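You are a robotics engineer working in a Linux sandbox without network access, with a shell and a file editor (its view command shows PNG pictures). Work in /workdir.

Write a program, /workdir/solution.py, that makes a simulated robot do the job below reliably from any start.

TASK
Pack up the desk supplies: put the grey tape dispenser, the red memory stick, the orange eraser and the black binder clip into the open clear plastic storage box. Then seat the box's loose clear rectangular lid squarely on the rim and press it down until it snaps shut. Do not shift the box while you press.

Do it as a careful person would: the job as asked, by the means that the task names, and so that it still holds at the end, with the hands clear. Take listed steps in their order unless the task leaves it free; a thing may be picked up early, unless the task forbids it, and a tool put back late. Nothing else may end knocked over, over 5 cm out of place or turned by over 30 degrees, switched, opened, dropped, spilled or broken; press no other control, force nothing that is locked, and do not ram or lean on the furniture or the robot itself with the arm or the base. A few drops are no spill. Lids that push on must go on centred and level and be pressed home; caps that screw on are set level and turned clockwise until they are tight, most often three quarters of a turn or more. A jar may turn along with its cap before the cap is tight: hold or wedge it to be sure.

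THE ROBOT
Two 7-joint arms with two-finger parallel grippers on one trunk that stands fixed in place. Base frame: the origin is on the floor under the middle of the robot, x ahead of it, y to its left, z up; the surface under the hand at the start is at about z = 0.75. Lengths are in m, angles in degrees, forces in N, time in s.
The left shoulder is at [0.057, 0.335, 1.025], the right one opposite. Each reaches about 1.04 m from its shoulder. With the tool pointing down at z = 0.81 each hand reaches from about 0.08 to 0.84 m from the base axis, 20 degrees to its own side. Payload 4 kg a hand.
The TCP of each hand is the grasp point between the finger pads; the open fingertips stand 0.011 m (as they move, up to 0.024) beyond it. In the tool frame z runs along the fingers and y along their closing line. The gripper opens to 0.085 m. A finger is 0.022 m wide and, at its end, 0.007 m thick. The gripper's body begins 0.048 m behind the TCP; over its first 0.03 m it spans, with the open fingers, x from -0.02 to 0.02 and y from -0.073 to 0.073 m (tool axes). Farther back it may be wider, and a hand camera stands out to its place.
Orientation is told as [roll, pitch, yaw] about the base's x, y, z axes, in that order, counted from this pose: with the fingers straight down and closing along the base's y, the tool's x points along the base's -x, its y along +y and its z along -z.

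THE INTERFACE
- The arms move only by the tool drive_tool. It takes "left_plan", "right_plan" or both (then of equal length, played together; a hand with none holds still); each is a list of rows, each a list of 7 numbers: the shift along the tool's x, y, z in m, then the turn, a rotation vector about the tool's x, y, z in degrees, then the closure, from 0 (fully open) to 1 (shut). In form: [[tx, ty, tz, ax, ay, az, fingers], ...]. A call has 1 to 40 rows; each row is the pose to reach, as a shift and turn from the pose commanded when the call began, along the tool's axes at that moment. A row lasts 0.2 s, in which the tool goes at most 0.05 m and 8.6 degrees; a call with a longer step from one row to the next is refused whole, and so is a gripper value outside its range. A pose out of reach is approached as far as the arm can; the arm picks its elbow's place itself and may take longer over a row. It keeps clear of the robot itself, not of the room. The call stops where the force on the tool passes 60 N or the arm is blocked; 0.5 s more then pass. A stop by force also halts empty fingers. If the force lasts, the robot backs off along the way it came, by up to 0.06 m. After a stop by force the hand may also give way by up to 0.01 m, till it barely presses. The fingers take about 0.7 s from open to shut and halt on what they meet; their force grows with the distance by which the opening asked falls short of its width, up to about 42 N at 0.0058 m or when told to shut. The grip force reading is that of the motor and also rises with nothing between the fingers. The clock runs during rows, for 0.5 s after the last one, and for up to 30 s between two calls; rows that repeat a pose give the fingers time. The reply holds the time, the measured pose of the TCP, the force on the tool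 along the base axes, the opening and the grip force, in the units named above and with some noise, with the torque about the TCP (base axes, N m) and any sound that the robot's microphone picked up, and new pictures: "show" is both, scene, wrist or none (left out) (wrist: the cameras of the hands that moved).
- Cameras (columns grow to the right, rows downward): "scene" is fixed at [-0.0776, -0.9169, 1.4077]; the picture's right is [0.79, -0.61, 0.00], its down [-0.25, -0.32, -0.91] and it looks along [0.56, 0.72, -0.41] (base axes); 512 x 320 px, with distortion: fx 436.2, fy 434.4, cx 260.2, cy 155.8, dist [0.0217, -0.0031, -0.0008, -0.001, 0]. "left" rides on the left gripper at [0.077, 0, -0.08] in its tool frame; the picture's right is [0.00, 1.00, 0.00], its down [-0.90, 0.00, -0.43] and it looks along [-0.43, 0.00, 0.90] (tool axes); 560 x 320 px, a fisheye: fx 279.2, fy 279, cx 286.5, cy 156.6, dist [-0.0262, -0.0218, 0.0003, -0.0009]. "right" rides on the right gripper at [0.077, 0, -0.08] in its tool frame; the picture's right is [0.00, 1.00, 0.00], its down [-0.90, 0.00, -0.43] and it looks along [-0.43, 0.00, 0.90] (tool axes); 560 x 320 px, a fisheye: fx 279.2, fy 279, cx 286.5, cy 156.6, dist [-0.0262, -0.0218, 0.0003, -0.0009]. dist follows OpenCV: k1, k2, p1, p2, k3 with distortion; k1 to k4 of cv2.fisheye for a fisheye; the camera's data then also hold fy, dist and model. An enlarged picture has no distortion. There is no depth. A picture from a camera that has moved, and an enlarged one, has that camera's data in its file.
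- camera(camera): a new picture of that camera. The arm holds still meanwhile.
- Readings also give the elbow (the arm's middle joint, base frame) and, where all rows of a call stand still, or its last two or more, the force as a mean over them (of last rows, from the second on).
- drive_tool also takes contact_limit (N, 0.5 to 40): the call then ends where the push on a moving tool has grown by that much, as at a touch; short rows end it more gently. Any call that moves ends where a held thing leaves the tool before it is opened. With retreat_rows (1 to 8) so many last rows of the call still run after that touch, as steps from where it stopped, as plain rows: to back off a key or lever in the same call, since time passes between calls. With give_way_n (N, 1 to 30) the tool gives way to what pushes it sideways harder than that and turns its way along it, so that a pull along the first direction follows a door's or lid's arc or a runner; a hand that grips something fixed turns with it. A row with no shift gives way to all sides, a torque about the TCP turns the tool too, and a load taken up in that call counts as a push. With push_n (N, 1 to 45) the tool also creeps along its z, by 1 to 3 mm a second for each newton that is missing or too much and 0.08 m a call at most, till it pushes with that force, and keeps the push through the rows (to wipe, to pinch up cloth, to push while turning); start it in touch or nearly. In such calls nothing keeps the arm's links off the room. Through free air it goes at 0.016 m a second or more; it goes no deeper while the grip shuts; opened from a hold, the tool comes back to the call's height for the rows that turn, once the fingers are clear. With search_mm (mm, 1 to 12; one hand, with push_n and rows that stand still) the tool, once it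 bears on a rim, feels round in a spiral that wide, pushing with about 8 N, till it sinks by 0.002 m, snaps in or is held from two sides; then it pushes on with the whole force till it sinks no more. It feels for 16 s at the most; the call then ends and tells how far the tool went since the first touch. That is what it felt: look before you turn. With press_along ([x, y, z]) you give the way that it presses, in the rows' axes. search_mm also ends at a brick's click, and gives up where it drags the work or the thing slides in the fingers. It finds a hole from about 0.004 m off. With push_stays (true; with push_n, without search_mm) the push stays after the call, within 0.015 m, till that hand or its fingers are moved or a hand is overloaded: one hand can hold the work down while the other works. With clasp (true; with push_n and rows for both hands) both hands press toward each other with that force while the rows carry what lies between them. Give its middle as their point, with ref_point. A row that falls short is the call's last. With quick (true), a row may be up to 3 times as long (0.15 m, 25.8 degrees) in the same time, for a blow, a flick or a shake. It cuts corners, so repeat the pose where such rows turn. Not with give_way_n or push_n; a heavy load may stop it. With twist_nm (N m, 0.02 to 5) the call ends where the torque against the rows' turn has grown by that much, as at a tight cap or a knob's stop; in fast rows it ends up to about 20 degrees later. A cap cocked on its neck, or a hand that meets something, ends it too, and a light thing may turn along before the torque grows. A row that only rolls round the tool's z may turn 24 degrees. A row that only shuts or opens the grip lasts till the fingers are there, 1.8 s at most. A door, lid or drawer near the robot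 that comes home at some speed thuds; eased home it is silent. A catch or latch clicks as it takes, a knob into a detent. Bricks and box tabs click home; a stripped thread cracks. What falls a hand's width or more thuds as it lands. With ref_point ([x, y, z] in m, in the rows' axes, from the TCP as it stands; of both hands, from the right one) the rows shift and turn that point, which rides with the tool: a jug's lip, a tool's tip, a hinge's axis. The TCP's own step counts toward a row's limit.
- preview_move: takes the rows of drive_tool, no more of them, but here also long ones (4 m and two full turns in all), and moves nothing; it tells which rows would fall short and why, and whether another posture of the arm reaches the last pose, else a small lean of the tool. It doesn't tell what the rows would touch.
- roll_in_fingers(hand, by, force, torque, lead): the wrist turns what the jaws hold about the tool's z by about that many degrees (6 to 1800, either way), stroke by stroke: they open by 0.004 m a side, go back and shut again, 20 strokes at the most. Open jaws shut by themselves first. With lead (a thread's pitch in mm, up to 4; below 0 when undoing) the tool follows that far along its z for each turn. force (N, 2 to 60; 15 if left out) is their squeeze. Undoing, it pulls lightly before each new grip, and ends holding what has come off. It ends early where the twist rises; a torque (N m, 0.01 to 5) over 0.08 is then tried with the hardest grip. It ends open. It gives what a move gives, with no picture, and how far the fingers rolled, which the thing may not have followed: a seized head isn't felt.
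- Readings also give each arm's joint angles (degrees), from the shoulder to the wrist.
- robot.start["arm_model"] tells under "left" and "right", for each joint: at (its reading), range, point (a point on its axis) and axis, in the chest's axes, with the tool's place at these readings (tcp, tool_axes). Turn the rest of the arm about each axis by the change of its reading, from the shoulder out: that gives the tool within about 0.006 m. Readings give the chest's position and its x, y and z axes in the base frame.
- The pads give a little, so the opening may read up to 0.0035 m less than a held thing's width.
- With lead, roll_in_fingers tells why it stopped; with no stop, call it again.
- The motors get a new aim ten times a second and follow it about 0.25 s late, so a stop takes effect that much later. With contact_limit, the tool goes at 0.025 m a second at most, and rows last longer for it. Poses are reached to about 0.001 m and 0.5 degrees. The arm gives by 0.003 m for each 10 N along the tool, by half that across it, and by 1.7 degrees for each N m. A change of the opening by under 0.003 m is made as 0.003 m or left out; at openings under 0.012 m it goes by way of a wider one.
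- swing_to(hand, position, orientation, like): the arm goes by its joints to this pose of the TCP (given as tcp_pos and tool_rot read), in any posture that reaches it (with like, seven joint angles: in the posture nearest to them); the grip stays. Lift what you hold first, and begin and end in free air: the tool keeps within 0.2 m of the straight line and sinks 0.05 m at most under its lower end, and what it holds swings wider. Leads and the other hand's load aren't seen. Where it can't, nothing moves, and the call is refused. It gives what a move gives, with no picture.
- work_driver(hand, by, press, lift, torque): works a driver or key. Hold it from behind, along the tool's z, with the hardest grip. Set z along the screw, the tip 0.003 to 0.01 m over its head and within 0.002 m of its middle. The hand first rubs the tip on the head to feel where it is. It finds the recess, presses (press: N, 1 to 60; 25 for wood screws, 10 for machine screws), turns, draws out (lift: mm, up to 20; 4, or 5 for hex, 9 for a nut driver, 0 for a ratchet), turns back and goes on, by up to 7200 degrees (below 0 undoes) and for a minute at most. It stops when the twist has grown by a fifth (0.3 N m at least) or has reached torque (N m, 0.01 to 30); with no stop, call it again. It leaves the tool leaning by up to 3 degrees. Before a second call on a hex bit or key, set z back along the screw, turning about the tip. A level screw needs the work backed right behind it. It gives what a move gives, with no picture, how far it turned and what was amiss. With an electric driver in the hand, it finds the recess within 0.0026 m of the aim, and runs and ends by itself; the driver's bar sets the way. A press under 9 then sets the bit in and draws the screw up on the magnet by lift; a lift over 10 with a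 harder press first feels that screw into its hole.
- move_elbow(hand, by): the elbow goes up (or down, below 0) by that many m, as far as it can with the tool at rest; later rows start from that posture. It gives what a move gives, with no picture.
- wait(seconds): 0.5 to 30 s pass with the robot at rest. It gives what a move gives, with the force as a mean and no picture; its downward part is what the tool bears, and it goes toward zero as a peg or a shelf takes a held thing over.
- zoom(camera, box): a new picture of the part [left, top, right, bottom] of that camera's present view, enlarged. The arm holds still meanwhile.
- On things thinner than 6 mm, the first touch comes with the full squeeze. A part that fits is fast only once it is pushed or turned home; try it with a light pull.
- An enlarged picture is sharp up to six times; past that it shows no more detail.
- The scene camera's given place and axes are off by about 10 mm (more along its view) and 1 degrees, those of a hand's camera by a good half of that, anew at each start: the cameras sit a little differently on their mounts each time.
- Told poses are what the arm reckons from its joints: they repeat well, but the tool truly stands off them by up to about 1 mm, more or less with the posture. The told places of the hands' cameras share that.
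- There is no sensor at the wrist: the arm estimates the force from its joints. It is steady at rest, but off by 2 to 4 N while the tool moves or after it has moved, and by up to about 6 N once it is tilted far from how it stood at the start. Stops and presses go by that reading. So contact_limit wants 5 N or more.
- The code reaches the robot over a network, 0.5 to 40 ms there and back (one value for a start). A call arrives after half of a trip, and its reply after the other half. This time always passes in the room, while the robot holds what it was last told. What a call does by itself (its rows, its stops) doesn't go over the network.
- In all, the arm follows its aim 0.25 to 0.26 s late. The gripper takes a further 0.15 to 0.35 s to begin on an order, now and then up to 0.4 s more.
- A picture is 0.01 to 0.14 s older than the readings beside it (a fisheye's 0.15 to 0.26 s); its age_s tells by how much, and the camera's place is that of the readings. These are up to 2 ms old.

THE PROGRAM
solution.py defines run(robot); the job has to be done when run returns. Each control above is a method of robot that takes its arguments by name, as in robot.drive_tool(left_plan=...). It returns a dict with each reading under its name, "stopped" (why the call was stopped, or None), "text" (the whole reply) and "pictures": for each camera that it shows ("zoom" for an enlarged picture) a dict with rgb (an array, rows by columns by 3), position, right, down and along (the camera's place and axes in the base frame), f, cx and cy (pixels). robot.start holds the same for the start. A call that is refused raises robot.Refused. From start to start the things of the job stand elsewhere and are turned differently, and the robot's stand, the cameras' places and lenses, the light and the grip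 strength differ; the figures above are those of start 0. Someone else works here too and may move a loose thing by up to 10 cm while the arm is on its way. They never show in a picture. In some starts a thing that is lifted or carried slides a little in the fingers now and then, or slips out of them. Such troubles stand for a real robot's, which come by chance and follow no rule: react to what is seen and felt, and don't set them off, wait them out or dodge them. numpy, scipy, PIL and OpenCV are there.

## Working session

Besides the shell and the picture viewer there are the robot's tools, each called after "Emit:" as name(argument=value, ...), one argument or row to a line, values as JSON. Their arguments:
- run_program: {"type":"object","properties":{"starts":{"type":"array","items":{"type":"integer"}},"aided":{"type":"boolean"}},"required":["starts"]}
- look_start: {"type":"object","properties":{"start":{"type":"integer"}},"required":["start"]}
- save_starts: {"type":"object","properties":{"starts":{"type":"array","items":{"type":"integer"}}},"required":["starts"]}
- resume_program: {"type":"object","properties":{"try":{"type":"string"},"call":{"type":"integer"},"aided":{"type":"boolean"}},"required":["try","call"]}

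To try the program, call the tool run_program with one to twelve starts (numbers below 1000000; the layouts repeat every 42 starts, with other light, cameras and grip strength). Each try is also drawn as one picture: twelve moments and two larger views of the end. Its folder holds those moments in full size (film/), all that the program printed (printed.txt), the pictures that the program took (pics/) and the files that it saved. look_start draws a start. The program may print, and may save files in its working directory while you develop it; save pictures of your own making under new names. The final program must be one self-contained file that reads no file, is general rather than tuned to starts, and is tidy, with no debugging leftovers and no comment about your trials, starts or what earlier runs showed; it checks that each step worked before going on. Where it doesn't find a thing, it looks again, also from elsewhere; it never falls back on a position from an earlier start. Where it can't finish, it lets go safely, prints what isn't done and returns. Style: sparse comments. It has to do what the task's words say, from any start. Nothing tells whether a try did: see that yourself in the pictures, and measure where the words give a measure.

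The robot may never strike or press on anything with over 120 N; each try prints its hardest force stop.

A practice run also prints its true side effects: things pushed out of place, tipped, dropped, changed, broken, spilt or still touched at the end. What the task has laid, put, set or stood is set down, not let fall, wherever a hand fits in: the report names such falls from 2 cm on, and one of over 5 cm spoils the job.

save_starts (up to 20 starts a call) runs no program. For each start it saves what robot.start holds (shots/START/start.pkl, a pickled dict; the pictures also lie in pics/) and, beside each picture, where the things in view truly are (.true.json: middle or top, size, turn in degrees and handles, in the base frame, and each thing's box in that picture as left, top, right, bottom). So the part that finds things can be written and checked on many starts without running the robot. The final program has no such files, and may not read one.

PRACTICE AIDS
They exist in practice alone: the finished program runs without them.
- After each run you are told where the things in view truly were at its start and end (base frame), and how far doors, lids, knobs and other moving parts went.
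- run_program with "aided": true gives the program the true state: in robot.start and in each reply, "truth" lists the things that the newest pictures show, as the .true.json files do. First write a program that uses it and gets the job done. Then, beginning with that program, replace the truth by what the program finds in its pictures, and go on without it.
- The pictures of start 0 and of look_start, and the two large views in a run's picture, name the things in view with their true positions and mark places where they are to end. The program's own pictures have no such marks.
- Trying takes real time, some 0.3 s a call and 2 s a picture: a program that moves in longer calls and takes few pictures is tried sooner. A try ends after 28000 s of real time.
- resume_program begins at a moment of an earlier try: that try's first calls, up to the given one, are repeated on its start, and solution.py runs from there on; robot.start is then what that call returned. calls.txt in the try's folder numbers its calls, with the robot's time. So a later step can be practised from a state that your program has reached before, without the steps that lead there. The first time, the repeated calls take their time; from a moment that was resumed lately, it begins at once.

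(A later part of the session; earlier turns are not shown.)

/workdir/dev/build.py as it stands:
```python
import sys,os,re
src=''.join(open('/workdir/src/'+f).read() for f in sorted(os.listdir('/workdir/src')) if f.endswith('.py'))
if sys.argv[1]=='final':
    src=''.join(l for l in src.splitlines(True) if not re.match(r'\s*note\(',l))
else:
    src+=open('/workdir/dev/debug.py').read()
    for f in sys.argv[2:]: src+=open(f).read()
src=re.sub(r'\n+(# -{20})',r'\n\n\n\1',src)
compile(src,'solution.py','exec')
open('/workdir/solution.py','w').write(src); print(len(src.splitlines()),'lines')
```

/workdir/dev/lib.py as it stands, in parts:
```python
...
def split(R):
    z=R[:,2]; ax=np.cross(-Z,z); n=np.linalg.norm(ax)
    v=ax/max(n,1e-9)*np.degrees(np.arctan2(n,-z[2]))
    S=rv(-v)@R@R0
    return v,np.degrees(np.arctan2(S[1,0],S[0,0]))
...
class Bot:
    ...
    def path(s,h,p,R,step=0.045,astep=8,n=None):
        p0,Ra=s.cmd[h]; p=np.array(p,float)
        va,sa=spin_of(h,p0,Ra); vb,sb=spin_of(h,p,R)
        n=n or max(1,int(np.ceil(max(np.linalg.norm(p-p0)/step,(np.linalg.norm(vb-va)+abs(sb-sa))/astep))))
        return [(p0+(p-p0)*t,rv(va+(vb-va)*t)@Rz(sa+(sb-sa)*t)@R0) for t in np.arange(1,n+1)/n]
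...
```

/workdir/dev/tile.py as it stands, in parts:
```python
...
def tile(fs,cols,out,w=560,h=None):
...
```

```bash
cd /workdir; cat src/g_site.py src/i_close.py
```

```text
# ---------------------------------------------------------------- getting about and finding things

SURVEY = {"left": ((0.56, 0.25), (0.76, 0.25)), "right": ((0.56, -0.25), (0.76, -0.15))}
SURVEY_SHIFTS = np.array([(0.0, 0.0), (0.03, 0.1), (-0.03, -0.1)])
SURVEY_RANGE = (0.27, 0.3)
SURVEY_HEIGHT = 0.46
ITEMS = (TAPE, STICK, ERASER, CLIP)
EMPTY = np.zeros((0, 3))


class Stuck(Exception):
    """The job can't be taken further."""


def nearer_hand(xy):
    return "left" if xy[1] > 0.02 else "right"


def apart(one, other):
    """How far an outline point moves between two poses of a thing."""
    return np.linalg.norm(one.xy - other.xy) + np.radians(abs(wrap(one.yaw - other.yaw, 180))) * one.size[0] / 2


def sightings(views, kind):
    found = [sighting for view in views for sighting in find_item(view, kind, view.camera()[0], (0.3, 0.42), 0.002)]
    distinct = []
    for item, _ in sorted(found, key=lambda sighting: sighting[1]):
        if all(np.linalg.norm(item.xy - other.xy) > 0.06 for other in distinct):
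            distinct.append(item)
    return distinct


def has_moved(view, thing):
    """Whether the view shows enough of where the box or lid should be, and it isn't there."""
    points, normals = (part @ turn_z(thing.yaw).T for part in thing.outline(0.007))
    points += point(thing.xy, thing.top)
    far_side = ((view.camera()[0] - points) * normals).sum(1) < -0.005
    seen = np.isfinite(view.sample(points[:, None] + np.linspace(-0.012, 0.012, 5)[:, None] * normals[:, None])).all((1, 2))
    in_view = (seen & (far_side | (thing.name == LID.name))).mean()
    found, quality = fit_outline([view], thing)
    note('moved?', found, in_view, quality, apart(found, thing))
    return in_view > 0.3 and (quality < 0.4 * in_view or apart(found, thing) > 0.012)


def best_outline(views, shape, centre, half):
    fits = [fit_outline([view], search_outline(view, shape, centre, half)) for view in views]
    return max(fits, key=lambda fit: fit[1])[0]


class Site:
    """The robot at the desk, and what it knows of the things there."""

    def __init__(self, robot):
        self.robot, self.arms = robot, Arms(robot)
        self.mounts = {hand: np.zeros(6) for hand in HANDS}
        self.load = {hand: EMPTY for hand in HANDS}
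        self.items, self.clutter, self.failed = {}, [], []
        self.box = self.lid = self.front_edge = None

    def bulk(self, hand):
        return np.vstack([hand_points(self.arms.width(hand))[::3], self.load[hand]])

    def travel(self, hand, place, axes, may_unwind=True, **options):
        """Goes through the free air; an empty hand that gets stuck tries once more from its resting posture."""
        arms = self.arms
        way = route(hand, arms.aim[hand], (place, axes), self.bulk(hand), self.clutter)
        arrived = arms.play({hand: way}, rest=2, **options)
        arms.aim[hand] = arms.pose(hand)
        if arrived or not may_unwind or len(self.load[hand]):
            return arrived
        arms.move(hand, arms.aim[hand][0] + 0.07 * UP)
        return self.unwind(hand) and self.travel(hand, place, axes, False)

    def unwind(self, hand):
        return self.arms.swing(hand, *self.viewpoint(hand, RESTING_SPOT[hand], SURVEY_HEIGHT))

    def viewpoint(self, hand, target, distance, facing=0.0):
        return viewpoint(hand, target, distance, facing, self.bulk(hand), self.clutter)

    def park(self, hand):
        place, axes = self.viewpoint(hand, RESTING_SPOT[hand], SURVEY_HEIGHT)
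        if np.linalg.norm(self.arms.aim[hand][0] - place) > 0.02:
            self.travel(hand, place, axes)

    def make_way(self, hand):
        self.park(HANDS[hand == "left"])

    def snap(self, hand):
        place, axes = self.arms.pose(hand)
        hidden = [part @ axes.T + place for part in hand_parts(self.arms.width(hand)) + [self.load[hand]]]
        return View(self.robot.camera(camera=hand)["pictures"][hand], self.mounts[hand], hidden)

    def look(self, hand, target, distance, facing=0.0):
        self.make_way(hand)
        self.arms.closure[hand] = 0.0
        self.travel(hand, *self.viewpoint(hand, target, distance, facing))
        return self.snap(hand)

    def survey(self, hand, shift):
        return [self.look(hand, point(shift + spot, DESK), SURVEY_HEIGHT) for spot in SURVEY[hand]]

    def calibrate(self, hand, thing, survey):
        """Finds how the hand's camera sits on its mount by looking at one outline from several sides."""
        views = [self.look(hand, point(thing.xy, thing.top), distance, facing)
                 for distance, facing in ((0.29, -60), (0.35, 0), (0.29, 60), (0.23, 0))]
        thing, _ = fit_outline(views + survey, thing, calibrate=True)
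        thing, quality = fit_outline(views, thing)
        note('calibrated', hand, thing, quality, views[0].mount * (1000, 1000, 1000, 1, 1, 1))
        if quality < 0.5:
            return None
        self.mounts[hand] = views[0].mount
        survey[:] = [View(view.picture, view.mount, view.hidden) for view in survey]
        return thing

    def get_bearings(self):
        for hand in HANDS:
            self.unwind(hand)
        for shift in SURVEY_SHIFTS:
            left = self.survey("left", shift)
            self.lid = self.calibrate("left", best_outline(left, LID, shift + (0.72, 0.25), SURVEY_RANGE), left)
            if self.lid:
                break
        else:
            raise Stuck("the lid was not found")
        self.front_edge = find_front_edge(left[0])
        for shift in SURVEY_SHIFTS:
            right = self.survey("right", shift)
            self.clutter = find_tall_clutter(right[1], self.front_edge)
            without_lid = [view.without(self.lid) for view in right]
            self.box = self.calibrate("right", best_outline(without_lid, BOX, shift + (0.72, -0.1), SURVEY_RANGE), right)
            if self.box:
                break
        else:
            raise Stuck("the box was not found")
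        for kind in ITEMS:
            found = sightings(left + right, kind)
            note('survey', len(found), *found[:1])
            if found:
                self.items[kind.name] = found[0]
        self.clutter = find_tall_clutter(right[1], self.front_edge)
        known = [self.lid, self.box, *self.items.values()]
        self.clutter.append(find_low_clutter(left[1], self.front_edge, self.lid, known))
        note('front edge', self.front_edge, site=self)

    def leads(self, kind, afield):
        """Places where the item may be; looks further afield as they run out."""
        last = self.items.get(kind.name)
        if last:
            yield last
            for facing in (40, -40):
                yield from sightings([self.look(nearer_hand(last.xy), last.centre, 0.4, facing)], kind)[:2]
        for shift, hand in product(SURVEY_SHIFTS if afield else (), HANDS):
            yield from sightings(self.survey(hand, shift), kind)[:3]

    def locate_item(self, kind, afield):
        """The item as seen from close above, or None."""
        for item in self.leads(kind, afield):
            for facing, aside in (0, 0.0), (40, 0.0), (-40, 0.05):
                aimed = point(item.xy, item.top)
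                view = self.look(nearer_hand(aimed), aimed - (aside, 0, 0), 0.25, facing)
                found = find_item(view, kind, aimed, 0.14, 0.001)
                note('close look', kind.name, *(found[0] if found else ()))
                if not found:
                    break
                item, badness = found[0]
                if badness < 0.5 and (np.linalg.norm(item.xy - aimed[:2]) < 0.03 or facing):
                    if self.in_box(item):
                        self.follow_box(view)
                    item.foot = self.level_under(item)
                    self.items[kind.name] = item
                    return item
        return None

    def locate_outline(self, hand, thing):
        """The box or lid as seen from above, near where it was last, or None."""
        for distance, facing in (0.27, 0), (0.42, 50), (0.42, -50):
            view = self.look(hand, point(thing.xy, thing.top), distance, facing)
            found, quality = fit_outline([view], thing)
            if quality < 0.55 or apart(found, thing) > 0.012:
                found = best_outline([view], thing, thing.xy, 0.6 * distance)
                found, quality = fit_outline([self.look(hand, point(found.xy, found.top), 0.27)], found)
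            note('outline', hand, found, quality)
            if quality > 0.5:
                return found
        return None

    def locate_lid(self):
        """Looks where the lid was left, then over the desk and on the box."""
        last = self.lid
        on_desk = [last.at(xy, last.yaw, DESK) for xy in (*SURVEY["left"], *SURVEY["right"])]
        for guess in last, *on_desk, last.at(self.box.xy, self.box.yaw, SEATED_FOOT):
            found = self.locate_outline(nearer_hand(guess.xy), guess)
            if found and (found.foot > DESK) == self.in_box(found):
                self.lid = found
                return
        raise Stuck("the lid was not found again")

    def in_box(self, item):
        return self.box.outside(item.centre) < 0

    def level_under(self, item):
        if self.in_box(item):
            return BOX_FLOOR
        return self.lid.top if self.lid.outside(item.centre) < 0 else DESK

    def locate_box(self):
        box = self.locate_outline("right", self.box)
        if box is None:
            raise Stuck("the box was not found again")
        self.shift_box(box)

    def follow_box(self, view):
        box, quality = fit_outline([view], self.box)
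        note('follow box', box, quality)
        if quality > 0.45:
            self.shift_box(box)
        else:
            self.locate_box()

    def shift_box(self, new):
        old = self.box
        twist = wrap(new.yaw - old.yaw, 180)
        for name, item in self.items.items():
            if self.in_box(item):
                self.items[name] = item.at(new.centre + turn_z(twist) @ (item.centre - old.centre), item.yaw + twist)
        self.box = new.at(new.xy, old.yaw + twist)


# ---------------------------------------------------------------- closing

CLASP_GAP, CLASP_SQUEEZE = 0.012, 0.0045
LONGEST_SLIDE = 0.14


def slide_lid(site, target):
    """Draws the lid over the desk under the open fingertips."""
    arms, lid = site.arms, site.lid
    shift = target.centre - lid.centre
    shift /= np.ceil(np.linalg.norm(shift) / LONGEST_SLIDE)
    _, hand, (start, *_), above, axes = best_slide(lid, shift, [site.box] + site.clutter)
    note('slide', hand, best_slide(lid, shift, [site.box] + site.clutter).margin, to_rpy(axes))
    site.make_way(hand)
    arms.closure[hand] = 0.0
    if not site.travel(hand, above, axes) or has_moved(site.snap(hand), lid):
        return
    arms.move(hand, start + 0.012 * UP, axes, step=0.02, contact_limit=GUARD)
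    arms.move(hand, start - 0.005 * UP, step=0.002, contact_limit=6)
    touch = arms.pose(hand)[0]
    note('touch', touch - start, arms.force(hand))
    if abs(touch[2] - start[2]) < 0.004:
        arms.move(hand, touch - 0.002 * UP, step=0.002)
        arms.move(hand, touch - 0.002 * UP + shift, step=0.015)
        site.lid = lid.at(lid.xy + (arms.pose(hand)[0] - touch)[:2], lid.yaw)
    arms.move(hand, point(arms.pose(hand)[0], above[2]))


class Clasp:
    """The lid between the sides of both hands' shut fingers; it is too wide for one gripper."""

    def __init__(self, site, style, leans):
        self.site, self.arms, self.style, self.leans = site, site.arms, style, leans
        self.trail = [site.lid]

    @property
    def lid(self):
        return self.trail[-1]

    def poses(self, lid, gap=-CLASP_SQUEEZE):
        return {hand: clasp_poses(hand, lid, self.style, self.leans[hand], gap) for hand in HANDS}

    @staticmethod
    def raised(lid):
        return lid.at(lid.xy, lid.yaw, CARRIED_FOOT)

    def holds(self):
        span = np.linalg.norm(self.arms.pose("left")[0] - self.arms.pose("right")[0])
        (left, _), (right, _) = self.poses(self.lid).values()
        note('clasp', span - np.linalg.norm(left - right), self.arms.force('left'), self.arms.force('right'), self.lid)
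        return span - np.linalg.norm(left - right) > 0.7 * CLASP_SQUEEZE

    def take(self):
        site, arms, lid = self.site, self.arms, self.lid
        site.make_way("left")
        for hand, pose in self.poses(self.raised(lid), CLASP_GAP).items():
            arms.closure[hand] = 1.0
            if not site.travel(hand, *pose):
                return False
        if lid.foot == DESK and has_moved(site.snap("left"), lid):
            return False
        if arms.move_both(self.poses(lid, CLASP_GAP), step=0.01, rest=1, contact_limit=GUARD):
            arms.move_both(self.poses(lid), step=0.003, rest=1)
            if self.holds():
                return True
        self.let_go()
        return False

    def carry(self, target, step=0.02, **options):
        start = self.lid
        twist = clasp_axis(target, self.style) - clasp_axis(start, self.style)
        shift = target.centre - start.centre
        rows = int(1.5 * max(np.linalg.norm(shift) / step, abs(twist) / 3)) + 2
        eased = (1 - np.cos(np.linspace(0, np.pi, rows + 1)[1:])) / 2
        way = [start.at(start.xy + t * shift[:2], start.yaw + t * twist, start.foot + t * shift[2]) for t in eased]
        return self.follow(way, **options)

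    def follow(self, way, **options):
        poses = [self.poses(lid) for lid in way]
        arrived = self.arms.play({hand: [pose[hand] for pose in poses] for hand in HANDS}, **options)
        gaps = [sum(np.linalg.norm(self.arms.pose(hand)[0] - pose[hand][0]) for hand in HANDS) for pose in poses]
        self.trail += way if arrived else way[:np.argmin(gaps)]
        return self.holds() and arrived

    def bring(self, target):
        return (self.carry(self.raised(self.lid)) and self.carry(self.raised(target))
                and self.carry(target.at(target.xy, target.yaw, target.foot + 0.012), 0.012, contact_limit=1.5 * GUARD)
                and self.carry(target.at(target.xy, target.yaw, target.foot - 0.001), 0.003))

    def go_back(self):
        self.arms.move_both(self.poses(self.lid), step=0.01)
        self.follow(self.trail[::-1])

    def let_go(self):
        self.arms.move_both(self.poses(self.lid, CLASP_GAP), step=0.004)
        self.arms.move_both(self.poses(self.raised(self.lid), CLASP_GAP), step=0.02)


def move_lid(site, target, style, leans):
    """Carries the lid to the target; if the arms don't get there, it goes back to where it lay."""
    clasp, start = Clasp(site, style, leans), site.lid
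    if not clasp.take():
        site.failed += clasp.poses(start).values()
        return
    if not clasp.bring(target) and np.linalg.norm(clasp.lid.centre - target.centre) > 0.015:
        site.failed += clasp.poses(target if clasp.holds() else start).values()
        if clasp.holds():
            clasp.go_back()
    clasp.let_go()
    site.lid = clasp.lid.at(clasp.lid.xy, clasp.lid.yaw, SEATED_FOOT if site.in_box(clasp.lid) else DESK)


class Presser:
    """The right hand's shut fingertips on the lid as it lies on the box."""

    HAND, FEEL, GIVE_PER_NEWTON, NO_LID = "right", 5.0, 0.001, -0.005

    def __init__(self, site):
        self.arms = site.arms
        self.sides = heading(site.box.yaw + np.arange(0.0, 360, 90))
        middle = point(site.box.xy, SEATED_FOOT + LID.size[2])
        spots = np.vstack([middle, middle + self.sides * np.array([[0.075], [0.05], [0.075], [0.05]])])
        _, _, (self.middle, *self.edges), self.above, self.axes = best_touch(self.HAND, spots, 0.0, site.clutter)

    def press(self, spot, force=FEEL, drag=None):
        """Pushes straight down, draws the lid along if asked, and tells how far above its seat it stands there."""
        arms, hand = self.arms, self.HAND
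        arms.move(hand, spot + 0.014 * UP, self.axes, step=0.02, contact_limit=GUARD)
        arms.move(hand, spot - (0.002 + self.GIVE_PER_NEWTON * force) * UP, step=0.002, contact_limit=force)
        touch = arms.pose(hand)[0]
        note('pressed', force, touch - spot, arms.force(hand), arms.snapped)
        if drag is not None:
            arms.move(hand, touch - 0.009 * UP, step=0.003)
            arms.move(hand, touch - 0.009 * UP + drag, step=0.001, rest=1)
            note('slid', arms.pose(hand)[0] - touch, arms.force(hand))
        arms.move(hand, point(arms.aim[hand][0], spot[2] + 0.016), step=0.01)
        return touch[2] - spot[2]

    def square_up(self):
        """A side that stands high rides on the rim, and drops when the lid is drawn that way. True once it lies level."""
        for _ in range(6):
            rises = np.array([self.press(edge) for edge in self.edges])
            way = (rises - np.roll(rises, 2) > 0.0016) @ self.sides
            note('square up', rises * 1000, way)
            if rises.min() < self.NO_LID:
                break
            if self.arms.snapped or not way.any():
                return self.arms.snapped or rises.mean() < 0.003
            self.press(self.middle - 0.025 * way, drag=0.006 * way)
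        return self.arms.snapped

    def push_home(self):
        return any(self.press(self.middle, force) < 0.005 and self.arms.snapped for force in (20, 38))


def press_lid(site):
    """Squares the lid on the rim and presses it home; True once it has snapped shut."""
    arms, presser = site.arms, Presser(site)
    site.make_way(presser.HAND)
    arms.closure[presser.HAND] = 1.0
    if not site.travel(presser.HAND, presser.above, presser.axes):
        return False
    rise = presser.press(presser.middle)
    if rise < presser.NO_LID:
        site.lid.foot = DESK
    shut = (arms.snapped or presser.NO_LID <= rise < 0.001) and presser.push_home()
    level = not shut and presser.NO_LID <= rise < 0.012 and presser.square_up()
    shut = shut or (level and presser.push_home())
    arms.move(presser.HAND, presser.above, presser.axes, step=0.02)
    if level and not shut:
        site.locate_lid()
        if apart(site.lid, site.box) < 0.004:
            raise Stuck("the lid is pressed flat on the box, but no snap was heard")
    return shut


def close_box(site):
    site.arms.snapped = False
    for _ in range(14):
        if site.lid.foot == DESK:
            site.locate_box()
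        site.locate_lid()
        step = plan_lid(site.lid, site.box, site.clutter, site.front_edge, site.failed)
        if step is None:
            raise Stuck("the lid can't be brought onto the box")
        target, clasp = step
        if clasp is None:
            slide_lid(site, target)
        else:
            move_lid(site, target, *clasp)
        if site.lid.foot > DESK and press_lid(site):
            return
    raise Stuck("the lid did not snap shut")
```

```bash
cd /workdir; python dev/build.py final; cp solution.py final_v3.py; cp -r src src_bak054; awk 'length>124' solution.py | wc -l; grep -nE "note\(|truth|open\(|pickle|debug" solution.py; python -m pyflakes solution.py 2>&1 | head; python - <<'E'
import ast,re
s=open('solution.py').read()
t=ast.parse(s)
names=set()
for n in ast.walk(t):
    if isinstance(n,(ast.FunctionDef,ast.ClassDef)): names.add(n.name)
for n in t.body:
    if isinstance(n,ast.Assign):
        for k in ast.walk(n.targets[0]):
            if isinstance(k,ast.Name): names.add(k.id)
print([n for n in names if len(re.findall(r'\b'+n+r'\b',s))<2])
E
grep -n "#" solution.py
```

```text
1641 lines
0
python3.13: No module named pyflakes
[]
27:# ---------------------------------------------------------------- geometry
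105:# ---------------------------------------------------------------- arms
190:# ---------------------------------------------------------------- things and the hand's shape
300:# ---------------------------------------------------------------- seeing
474:# The patch at each small item's rear end: its longer and shorter side, and the height it is seen at.
647:# ---------------------------------------------------------------- planning a pick and a put
651:# The width between the pads, their turn from the item's sides, their places along it and the fingertips' height.
875:# ---------------------------------------------------------------- planning the lid's way
882:# A clasp spans the lid's length, width or a diagonal, with both cameras on the left (0) or right (180).
1025:# ---------------------------------------------------------------- getting about and finding things
1246:# ---------------------------------------------------------------- packing
1434:# ---------------------------------------------------------------- closing
```

Emit:
run_program(
  starts=[365168,91737,458838,416810,832128,808788,6725,822326,467137,92952,428652,491176],
)

```text
start 365168: the program ran to its end; ended at 478 s after 208 calls; force stops 0; side effects: none; picture: runs/055_start365168/film.png
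truly, at the start (base frame, m): tape dispenser middle [0.557, -0.336, 0.786], turned -30.0 degrees; storage box middle [0.752, 0.008, 0.801], turned 2.0 degrees; memory stick middle [0.517, 0.24, 0.755], turned -85.0 degrees; eraser middle [0.564, -0.133, 0.756], turned -128.0 degrees; binder clip middle [0.575, 0.313, 0.758], turned -72.0 degrees
truly, at the end (base frame, m): tape dispenser middle [0.733, -0.03, 0.79], turned 0.0 degrees; storage box middle [0.748, 0.008, 0.801], turned 2.0 degrees; memory stick middle [0.816, 0.038, 0.759], turned 70.0 degrees; eraser middle [0.75, 0.038, 0.76], turned -90.0 degrees; binder clip middle [0.706, 0.039, 0.762], turned 1.0 degrees
truly, parts that move: stapler arm turns from -22 (shut) to 0 (open) degrees: -22 at the start, -22 to -22 on the way, -22 at the end; clip box lid turns from 0 (shut) to 150 (open) degrees: -0 at the start, -0 to -0 on the way, -0 at the end; clear report folder cover flap turns from 0 (shut) to 180 (open) degrees: -0 at the start, -0 to -0 on the way, -0 at the end; left cable flap turns from 0 (shut) to 100 (open) degrees: -0 at the start, -0 to -0 on the way, -0 at the end
The box is packed and shut.

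start 91737: the program ran to its end; ended at 526 s after 222 calls; force stops 0; side effects: none; picture: runs/055_start91737/film.png
truly, at the start (base frame, m): tape dispenser middle [0.691, -0.446, 0.786], turned 31.0 degrees; storage box middle [0.83, -0.099, 0.801], turned -156.0 degrees; memory stick middle [0.594, 0.182, 0.755], turned -155.0 degrees; eraser middle [0.632, -0.113, 0.756], turned 123.0 degrees; binder clip middle [0.738, 0.314, 0.758], turned -144.0 degrees
truly, at the end (base frame, m): tape dispenser middle [0.799, -0.072, 0.79], turned 26.0 degrees; storage box middle [0.831, -0.099, 0.801], turned -156.0 degrees; memory stick middle [0.86, -0.121, 0.759], turned -64.0 degrees; eraser middle [0.834, -0.132, 0.76], turned -66.0 degrees; binder clip middle [0.912, -0.094, 0.762], turned 33.0 degrees
truly, parts that move: stapler arm turns from -22 (shut) to 0 (open) degrees: -22 at the start, -22 to -22 on the way, -22 at the end; clip box lid turns from 0 (shut) to 150 (open) degrees: -0 at the start, -0 to -0 on the way, -0 at the end; clear report folder cover flap turns from 0 (shut) to 180 (open) degrees: -0 at the start, -0 to -0 on the way, -0 at the end; display book cover flap turns from 0 (shut) to 180 (open) degrees: -0 at the start, -0 to -0 on the way, -0 at the end; left cable flap turns from 0 (shut) to 100 (open) degrees: -0 at the start, -0 to -0 on the way, -0 at the end
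The box is packed and shut.

start 458838: the program ran to its end; ended at 478 s after 217 calls; force stops 0; side effects: none; picture: runs/055_start458838/film.png
truly, at the start (base frame, m): tape dispenser middle [0.676, -0.45, 0.786], turned 118.0 degrees; storage box middle [0.669, -0.179, 0.801], turned 5.0 degrees; memory stick middle [0.615, 0.058, 0.755], turned -177.0 degrees; eraser middle [0.512, -0.415, 0.756], turned 114.0 degrees; binder clip middle [0.594, 0.227, 0.758], turned -99.0 degrees
truly, at the end (base frame, m): tape dispenser middle [0.65, -0.219, 0.79], turned 4.0 degrees; storage box middle [0.669, -0.18, 0.801], turned 5.0 degrees; memory stick middle [0.734, -0.142, 0.759], turned -120.0 degrees; eraser middle [0.666, -0.149, 0.76], turned 96.0 degrees; binder clip middle [0.702, -0.159, 0.765], turned 7.0 degrees; box lid middle [0.669, -0.179, 0.851], turned 6.0 degrees
truly, parts that move: stapler arm turns from -22 (shut) to 0 (open) degrees: -22 at the start, -22 to -22 on the way, -22 at the end; clip box lid turns from 0 (shut) to 150 (open) degrees: -0 at the start, -0 to -0 on the way, -0 at the end; clear report folder cover flap turns from 0 (shut) to 180 (open) degrees: -0 at the start, -0 to -0 on the way, -0 at the end; display book cover flap turns from 0 (shut) to 180 (open) degrees: -0 at the start, -0 to -0 on the way, -0 at the end; left cable flap turns from 0 (shut) to 100 (open) degrees: -0 at the start, -0 to -0 on the way, -0 at the end
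The box is packed and shut.

start 416810: the program ran to its end; ended at 427 s after 183 calls; force stops 0; side effects: none; picture: runs/055_start416810/film.png
truly, at the start (base frame, m): tape dispenser middle [0.628, -0.258, 0.786], turned 171.0 degrees; storage box middle [0.839, -0.005, 0.801], turned 53.0 degrees; memory stick middle [0.61, 0.209, 0.755], turned 132.0 degrees; eraser middle [0.639, 0.012, 0.756], turned 41.0 degrees; binder clip middle [0.692, 0.224, 0.758], turned -100.0 degrees
truly, at the end (base frame, m): tape dispenser middle [0.798, -0.001, 0.79], turned -127.0 degrees; storage box middle [0.84, -0.005, 0.801], turned 53.0 degrees; memory stick middle [0.914, 0.03, 0.759], turned -178.0 degrees; eraser middle [0.868, -0.02, 0.76], turned -41.0 degrees; binder clip middle [0.84, -0.071, 0.762], turned 49.0 degrees
truly, parts that move: stapler arm turns from -22 (shut) to 0 (open) degrees: -22 at the start, -22 to -22 on the way, -22 at the end; clip box lid turns from 0 (shut) to 150 (open) degrees: -0 at the start, -0 to -0 on the way, -0 at the end; clear report folder cover flap turns from 0 (shut) to 180 (open) degrees: -0 at the start, -0 to -0 on the way, -0 at the end; left cable flap turns from 0 (shut) to 100 (open) degrees: -0 at the start, -0 to -0 on the way, -0 at the end
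The box is packed and shut.

start 832128: the program ran to its end; ended at 434 s after 185 calls; force stops 0; side effects: none; picture: runs/055_start832128/film.png
truly, at the start (base frame, m): tape dispenser middle [0.657, -0.293, 0.786], turned -168.0 degrees; storage box middle [0.775, -0.09, 0.801], turned 172.0 degrees; memory stick middle [0.696, 0.226, 0.755], turned 77.0 degrees; eraser middle [0.538, -0.018, 0.756], turned 88.0 degrees; binder clip middle [0.554, 0.419, 0.758], turned 15.0 degrees
truly, at the end (base frame, m): tape dispenser middle [0.746, -0.124, 0.79], turned 172.0 degrees; storage box middle [0.779, -0.092, 0.801], turned 172.0 degrees; memory stick middle [0.851, -0.078, 0.759], turned 73.0 degrees; eraser middle [0.775, -0.059, 0.76], turned -98.0 degrees; binder clip middle [0.83, -0.069, 0.766], turned 170.0 degrees
truly, parts that move: stapler arm turns from -22 (shut) to 0 (open) degrees: -22 at the start, -22 to -22 on the way, -22 at the end; clip box lid turns from 0 (shut) to 150 (open) degrees: -0 at the start, -0 to -0 on the way, -0 at the end; clear report folder cover flap turns from 0 (shut) to 180 (open) degrees: -0 at the start, -0 to -0 on the way, -0 at the end; left cable flap turns from 0 (shut) to 100 (open) degrees: -0 at the start, -0 to -0 on the way, -0 at the end
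The box is packed and shut.

start 808788: the program ran to its end; ended at 361 s after 153 calls; force stops 0; side effects: none; picture: runs/055_start808788/film.png
truly, at the start (base frame, m): tape dispenser middle [0.653, -0.429, 0.786], turned 116.0 degrees; storage box middle [0.585, -0.061, 0.801], turned -118.0 degrees; memory stick middle [0.578, 0.159, 0.755], turned 3.0 degrees; eraser middle [0.5, -0.265, 0.756], turned -148.0 degrees; binder clip middle [0.528, 0.366, 0.758], turned 21.0 degrees
truly, at the end (base frame, m): tape dispenser middle [0.54, -0.067, 0.79], turned -118.0 degrees; storage box middle [0.585, -0.06, 0.801], turned -117.0 degrees; memory stick middle [0.643, -0.003, 0.759], turned -6.0 degrees; eraser middle [0.623, -0.073, 0.76], turned 64.0 degrees; binder clip middle [0.577, -0.139, 0.762], turned -123.0 degrees
truly, parts that move: stapler arm turns from -22 (shut) to 0 (open) degrees: -22 at the start, -22 to -22 on the way, -22 at the end; clip box lid turns from 0 (shut) to 150 (open) degrees: -0 at the start, -0 to -0 on the way, -0 at the end; clear report folder cover flap turns from 0 (shut) to 180 (open) degrees: -0 at the start, -0 to -0 on the way, -0 at the end; display book cover flap turns from 0 (shut) to 180 (open) degrees: -0 at the start, -0 to -0 on the way, -0 at the end; left cable flap turns from 0 (shut) to 100 (open) degrees: -0 at the start, -0 to -0 on the way, -0 at the end
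The box is packed and shut.

start 6725: the program ran to its end; ended at 491 s after 211 calls; force stops 0; side effects: none; picture: runs/055_start6725/film.png
truly, at the start (base frame, m): tape dispenser middle [0.699, -0.257, 0.786], turned 128.0 degrees; storage box middle [0.721, -0.039, 0.801], turned 148.0 degrees; memory stick middle [0.576, 0.313, 0.755], turned 50.0 degrees; eraser middle [0.529, 0.002, 0.756], turned 63.0 degrees; binder clip middle [0.64, 0.13, 0.758], turned -137.0 degrees
truly, at the end (base frame, m): tape dispenser middle [0.684, -0.059, 0.79], turned -33.0 degrees; storage box middle [0.721, -0.038, 0.801], turned 148.0 degrees; memory stick middle [0.797, -0.055, 0.759], turned 61.0 degrees; eraser middle [0.742, -0.003, 0.76], turned 151.0 degrees; binder clip middle [0.714, 0.003, 0.771], turned 141.0 degrees
truly, parts that move: stapler arm turns from -22 (shut) to 0 (open) degrees: -22 at the start, -22 to -22 on the way, -22 at the end; clip box lid turns from 0 (shut) to 150 (open) degrees: -0 at the start, -0 to -0 on the way, -0 at the end; clear report folder cover flap turns from 0 (shut) to 180 (open) degrees: -0 at the start, -0 to -0 on the way, -0 at the end; left cable flap turns from 0 (shut) to 100 (open) degrees: -0 at the start, -0 to -0 on the way, -0 at the end
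The box is packed and shut.

start 822326: the program ran to its end; ended at 466 s after 206 calls; force stops 0; side effects: none; picture: runs/055_start822326/film.png
truly, at the start (base frame, m): tape dispenser middle [0.542, -0.356, 0.786], turned -161.0 degrees; storage box middle [0.833, -0.086, 0.801], turned 86.0 degrees; memory stick middle [0.539, 0.275, 0.755], turned -128.0 degrees; eraser middle [0.651, -0.04, 0.756], turned -168.0 degrees; binder clip middle [0.558, 0.179, 0.758], turned -3.0 degrees
truly, at the end (base frame, m): tape dispenser middle [0.857, -0.113, 0.79], turned -96.0 degrees; storage box middle [0.831, -0.085, 0.801], turned 86.0 degrees; memory stick middle [0.811, -0.006, 0.759], turned 158.0 degrees; eraser middle [0.804, -0.096, 0.76], turned -94.0 degrees; binder clip middle [0.802, -0.026, 0.766], turned 69.0 degrees
truly, parts that move: stapler arm turns from -22 (shut) to 0 (open) degrees: -22 at the start, -22 to -22 on the way, -22 at the end; clip box lid turns from 0 (shut) to 150 (open) degrees: -0 at the start, -0 to -0 on the way, -0 at the end; clear report folder cover flap turns from 0 (shut) to 180 (open) degrees: -0 at the start, -0 to -0 on the way, -0 at the end; left cable flap turns from 0 (shut) to 100 (open) degrees: -0 at the start, -0 to -0 on the way, -0 at the end
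The box is packed and shut.

start 467137: the program ran to its end; ended at 465 s after 204 calls; force stops 0; side effects: none; picture: runs/055_start467137/film.png
truly, at the start (base frame, m): tape dispenser middle [0.497, -0.207, 0.786], turned -74.0 degrees; storage box middle [0.748, -0.036, 0.801], turned 93.0 degrees; memory stick middle [0.702, 0.354, 0.755], turned 108.0 degrees; eraser middle [0.594, 0.037, 0.756], turned -16.0 degrees; binder clip middle [0.653, 0.177, 0.758], turned 107.0 degrees
truly, at the end (base frame, m): tape dispenser middle [0.712, -0.06, 0.79], turned 91.0 degrees; storage box middle [0.748, -0.036, 0.801], turned 93.0 degrees; memory stick middle [0.785, 0.027, 0.759], turned -95.0 degrees; eraser middle [0.779, -0.072, 0.76], turned 1.0 degrees; binder clip middle [0.786, -0.034, 0.762], turned 95.0 degrees; clear report folder cover flap middle [0.643, -0.626, 0.754], turned to -0.0 degrees (shut 0.0, open 180.0); report folder middle [0.643, -0.627, 0.753], turned 90.0 degrees
truly, parts that move: clear report folder cover flap turns from 0 (shut) to 180 (open) degrees: -0 at the start, -0 to -0 on the way, -0 at the end; stapler arm turns from -22 (shut) to 0 (open) degrees: -22 at the start, -22 to -22 on the way, -22 at the end; clip box lid turns from 0 (shut) to 150 (open) degrees: -0 at the start, -0 to -0 on the way, -0 at the end
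The box is packed and shut.

start 92952: the program ran to its end; ended at 446 s after 197 calls; force stops 0; side effects: none; picture: runs/055_start92952/film.png
truly, at the start (base frame, m): tape dispenser middle [0.64, -0.411, 0.786], turned -169.0 degrees; storage box middle [0.757, -0.032, 0.801], turned 144.0 degrees; memory stick middle [0.511, 0.344, 0.755], turned 20.0 degrees; eraser middle [0.58, -0.21, 0.756], turned 157.0 degrees; binder clip middle [0.567, 0.488, 0.758], turned 108.0 degrees
truly, at the end (base frame, m): tape dispenser middle [0.715, -0.047, 0.79], turned 144.0 degrees; storage box middle [0.756, -0.032, 0.801], turned 144.0 degrees; memory stick middle [0.827, -0.046, 0.759], turned 55.0 degrees; eraser middle [0.773, 0.005, 0.76], turned 140.0 degrees; binder clip middle [0.761, 0.0, 0.771], turned 139.0 degrees; clear report folder cover flap middle [0.643, -0.626, 0.754], turned to -0.0 degrees (shut 0.0, open 180.0); report folder middle [0.643, -0.627, 0.753], turned 90.0 degrees
truly, parts that move: clear report folder cover flap turns from 0 (shut) to 180 (open) degrees: -0 at the start, -0 to -0 on the way, -0 at the end; stapler arm turns from -22 (shut) to 0 (open) degrees: -22 at the start, -22 to -22 on the way, -22 at the end; clip box lid turns from 0 (shut) to 150 (open) degrees: -0 at the start, -0 to -0 on the way, -0 at the end; display book cover flap turns from 0 (shut) to 180 (open) degrees: -0 at the start, -0 to -0 on the way, -0 at the end; left cable flap turns from 0 (shut) to 100 (open) degrees: -0 at the start, -0 to -0 on the way, -0 at the end
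The box is packed and shut.

start 428652: the program ran to its end; ended at 447 s after 196 calls; force stops 0; side effects: none; picture: runs/055_start428652/film.png
truly, at the start (base frame, m): tape dispenser middle [0.507, -0.267, 0.786], turned 55.0 degrees; storage box middle [0.768, -0.091, 0.801], turned -104.0 degrees; memory stick middle [0.518, 0.179, 0.755], turned 144.0 degrees; eraser middle [0.588, -0.011, 0.756], turned 78.0 degrees; binder clip middle [0.578, 0.447, 0.758], turned -168.0 degrees
truly, at the end (base frame, m): tape dispenser middle [0.726, -0.105, 0.79], turned 77.0 degrees; storage box middle [0.767, -0.092, 0.801], turned -104.0 degrees; memory stick middle [0.809, -0.025, 0.759], turned 158.0 degrees; eraser middle [0.804, -0.117, 0.76], turned 73.0 degrees; binder clip middle [0.807, -0.069, 0.762], turned 81.0 degrees
truly, parts that move: stapler arm turns from -22 (shut) to 0 (open) degrees: -22 at the start, -22 to -22 on the way, -22 at the end; clip box lid turns from 0 (shut) to 150 (open) degrees: -0 at the start, -0 to -0 on the way, -0 at the end; clear report folder cover flap turns from 0 (shut) to 180 (open) degrees: -0 at the start, -0 to -0 on the way, -0 at the end; left cable flap turns from 0 (shut) to 100 (open) degrees: -0 at the start, -0 to -0 on the way, -0 at the end
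The box is packed and shut.

start 491176: the program ran to its end; ended at 484 s after 209 calls; force stops 0; side effects: none; picture: runs/055_start491176/film.png
truly, at the start (base frame, m): tape dispenser middle [0.547, -0.467, 0.786], turned 127.0 degrees; storage box middle [0.711, -0.122, 0.801], turned -158.0 degrees; memory stick middle [0.623, 0.105, 0.755], turned -71.0 degrees; eraser middle [0.559, -0.344, 0.756], turned -102.0 degrees; binder clip middle [0.547, 0.126, 0.758], turned -50.0 degrees
truly, at the end (base frame, m): tape dispenser middle [0.674, -0.096, 0.79], turned -158.0 degrees; storage box middle [0.712, -0.121, 0.801], turned -158.0 degrees; memory stick middle [0.792, -0.121, 0.759], turned -84.0 degrees; eraser middle [0.726, -0.146, 0.76], turned -68.0 degrees; binder clip middle [0.689, -0.166, 0.762], turned 27.0 degrees
truly, parts that move: stapler arm turns from -22 (shut) to 0 (open) degrees: -22 at the start, -22 to -22 on the way, -22 at the end; clip box lid turns from 0 (shut) to 150 (open) degrees: -0 at the start, -0 to -0 on the way, -0 at the end; clear report folder cover flap turns from 0 (shut) to 180 (open) degrees: -0 at the start, -0 to -0 on the way, -0 at the end; display book cover flap turns from 0 (shut) to 180 (open) degrees: -0 at the start, -0 to -0 on the way, -0 at the end; left cable flap turns from 0 (shut) to 100 (open) degrees: -0 at the start, -0 to -0 on the way, -0 at the end
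The box is packed and shut.
```

```bash
cd /workdir; ls runs/055_start365168 runs/055_start365168/film; cat dev/tile.py; python -c "
from PIL import Image; print(Image.open('runs/055_start365168/film.png').size)"; grep -c "" runs/055_start365168/calls.txt; tail -12 runs/055_start365168/calls.txt | cut -c1-250
```

```text
runs/055_start365168:
calls.txt
film
film.png
pics
printed.txt
solution.py

runs/055_start365168/film:
00_0s.png
01_30s.png
02_50s.png
03_77s.png
04_114s.png
05_152s.png
06_181s.png
07_225s.png
08_269s.png
09_340s.png
10_403s.png
11_478s.png
import sys,cv2,numpy as np
def tile(fs,cols,out,w=560,h=None):
    ims=[]
    for f in fs:
        im=cv2.imread(f) if isinstance(f,str) else f
        hh=h or 320
        s=min(w/im.shape[1],hh/im.shape[0]); im=cv2.resize(im,None,fx=s,fy=s,interpolation=cv2.INTER_CUBIC if s>=1 else cv2.INTER_AREA)
        c=np.zeros((hh,w,3),np.uint8); c[:im.shape[0],:im.shape[1]]=im[:hh,:w]
        if isinstance(f,str): cv2.putText(c,f.split('/')[-1][:-4],(3,15),0,.5,(0,255,255),1)
        ims.append(c)
    while len(ims)%cols: ims.append(np.zeros_like(ims[0]))
    cv2.imwrite(out,np.vstack([np.hstack(ims[i:i+cols]) for i in range(0,len(ims),cols)]))
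if __name__=='__main__':
    tile(sys.argv[5:],int(sys.argv[2]),sys.argv[1],int(sys.argv[3]),int(sys.argv[4]))
(1280, 1000)
208
197 450.0 s drive_tool
198 454.1 s drive_tool
199 456.8 s drive_tool
200 457.7 s drive_tool
201 461.8 s drive_tool
202 464.5 s drive_tool
203 465.4 s drive_tool
204 467.9 s drive_tool
205 472.1 s drive_tool
206 473.0 s drive_tool
207 473.9 s drive_tool
208 477.6 s drive_tool
```

View /workdir/runs/055_start365168/film.png

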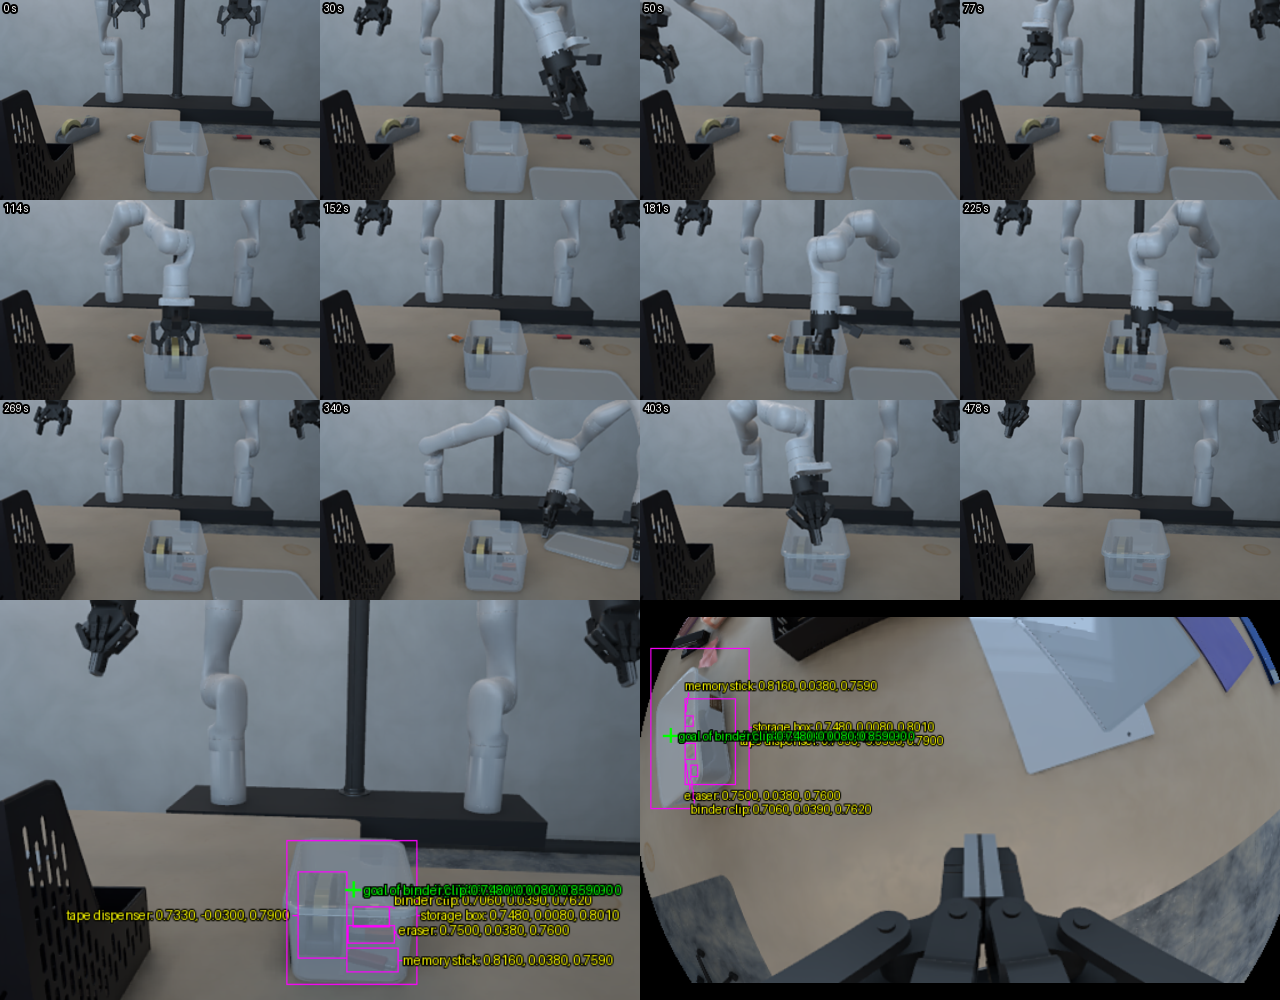

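```bash
cd /workdir; cat > dev/ends.py <<'E'
import sys,glob,cv2,numpy as np
sys.path.insert(0,'dev')
from tile import tile
ims=[]
for d in sorted(glob.glob(f'runs/{sys.argv[1]}_*')):
    im=cv2.imread(sorted(glob.glob(d+'/film/*.png'))[-1])
    h,w=im.shape[:2]
    im=im[int(h*.42):,int(w*.2):int(w*.85)].copy()
    im=cv2.convertScaleAbs(im,alpha=1.6,beta=-20)
    cv2.putText(im,d.split('start')[1],(3,15),0,.5,(0,255,255),1)
    ims.append(im)
print(h,w)
tile(ims,3,'viz/ends.png',520,290)
E
python dev/ends.py 055
```

```text
400 640
```

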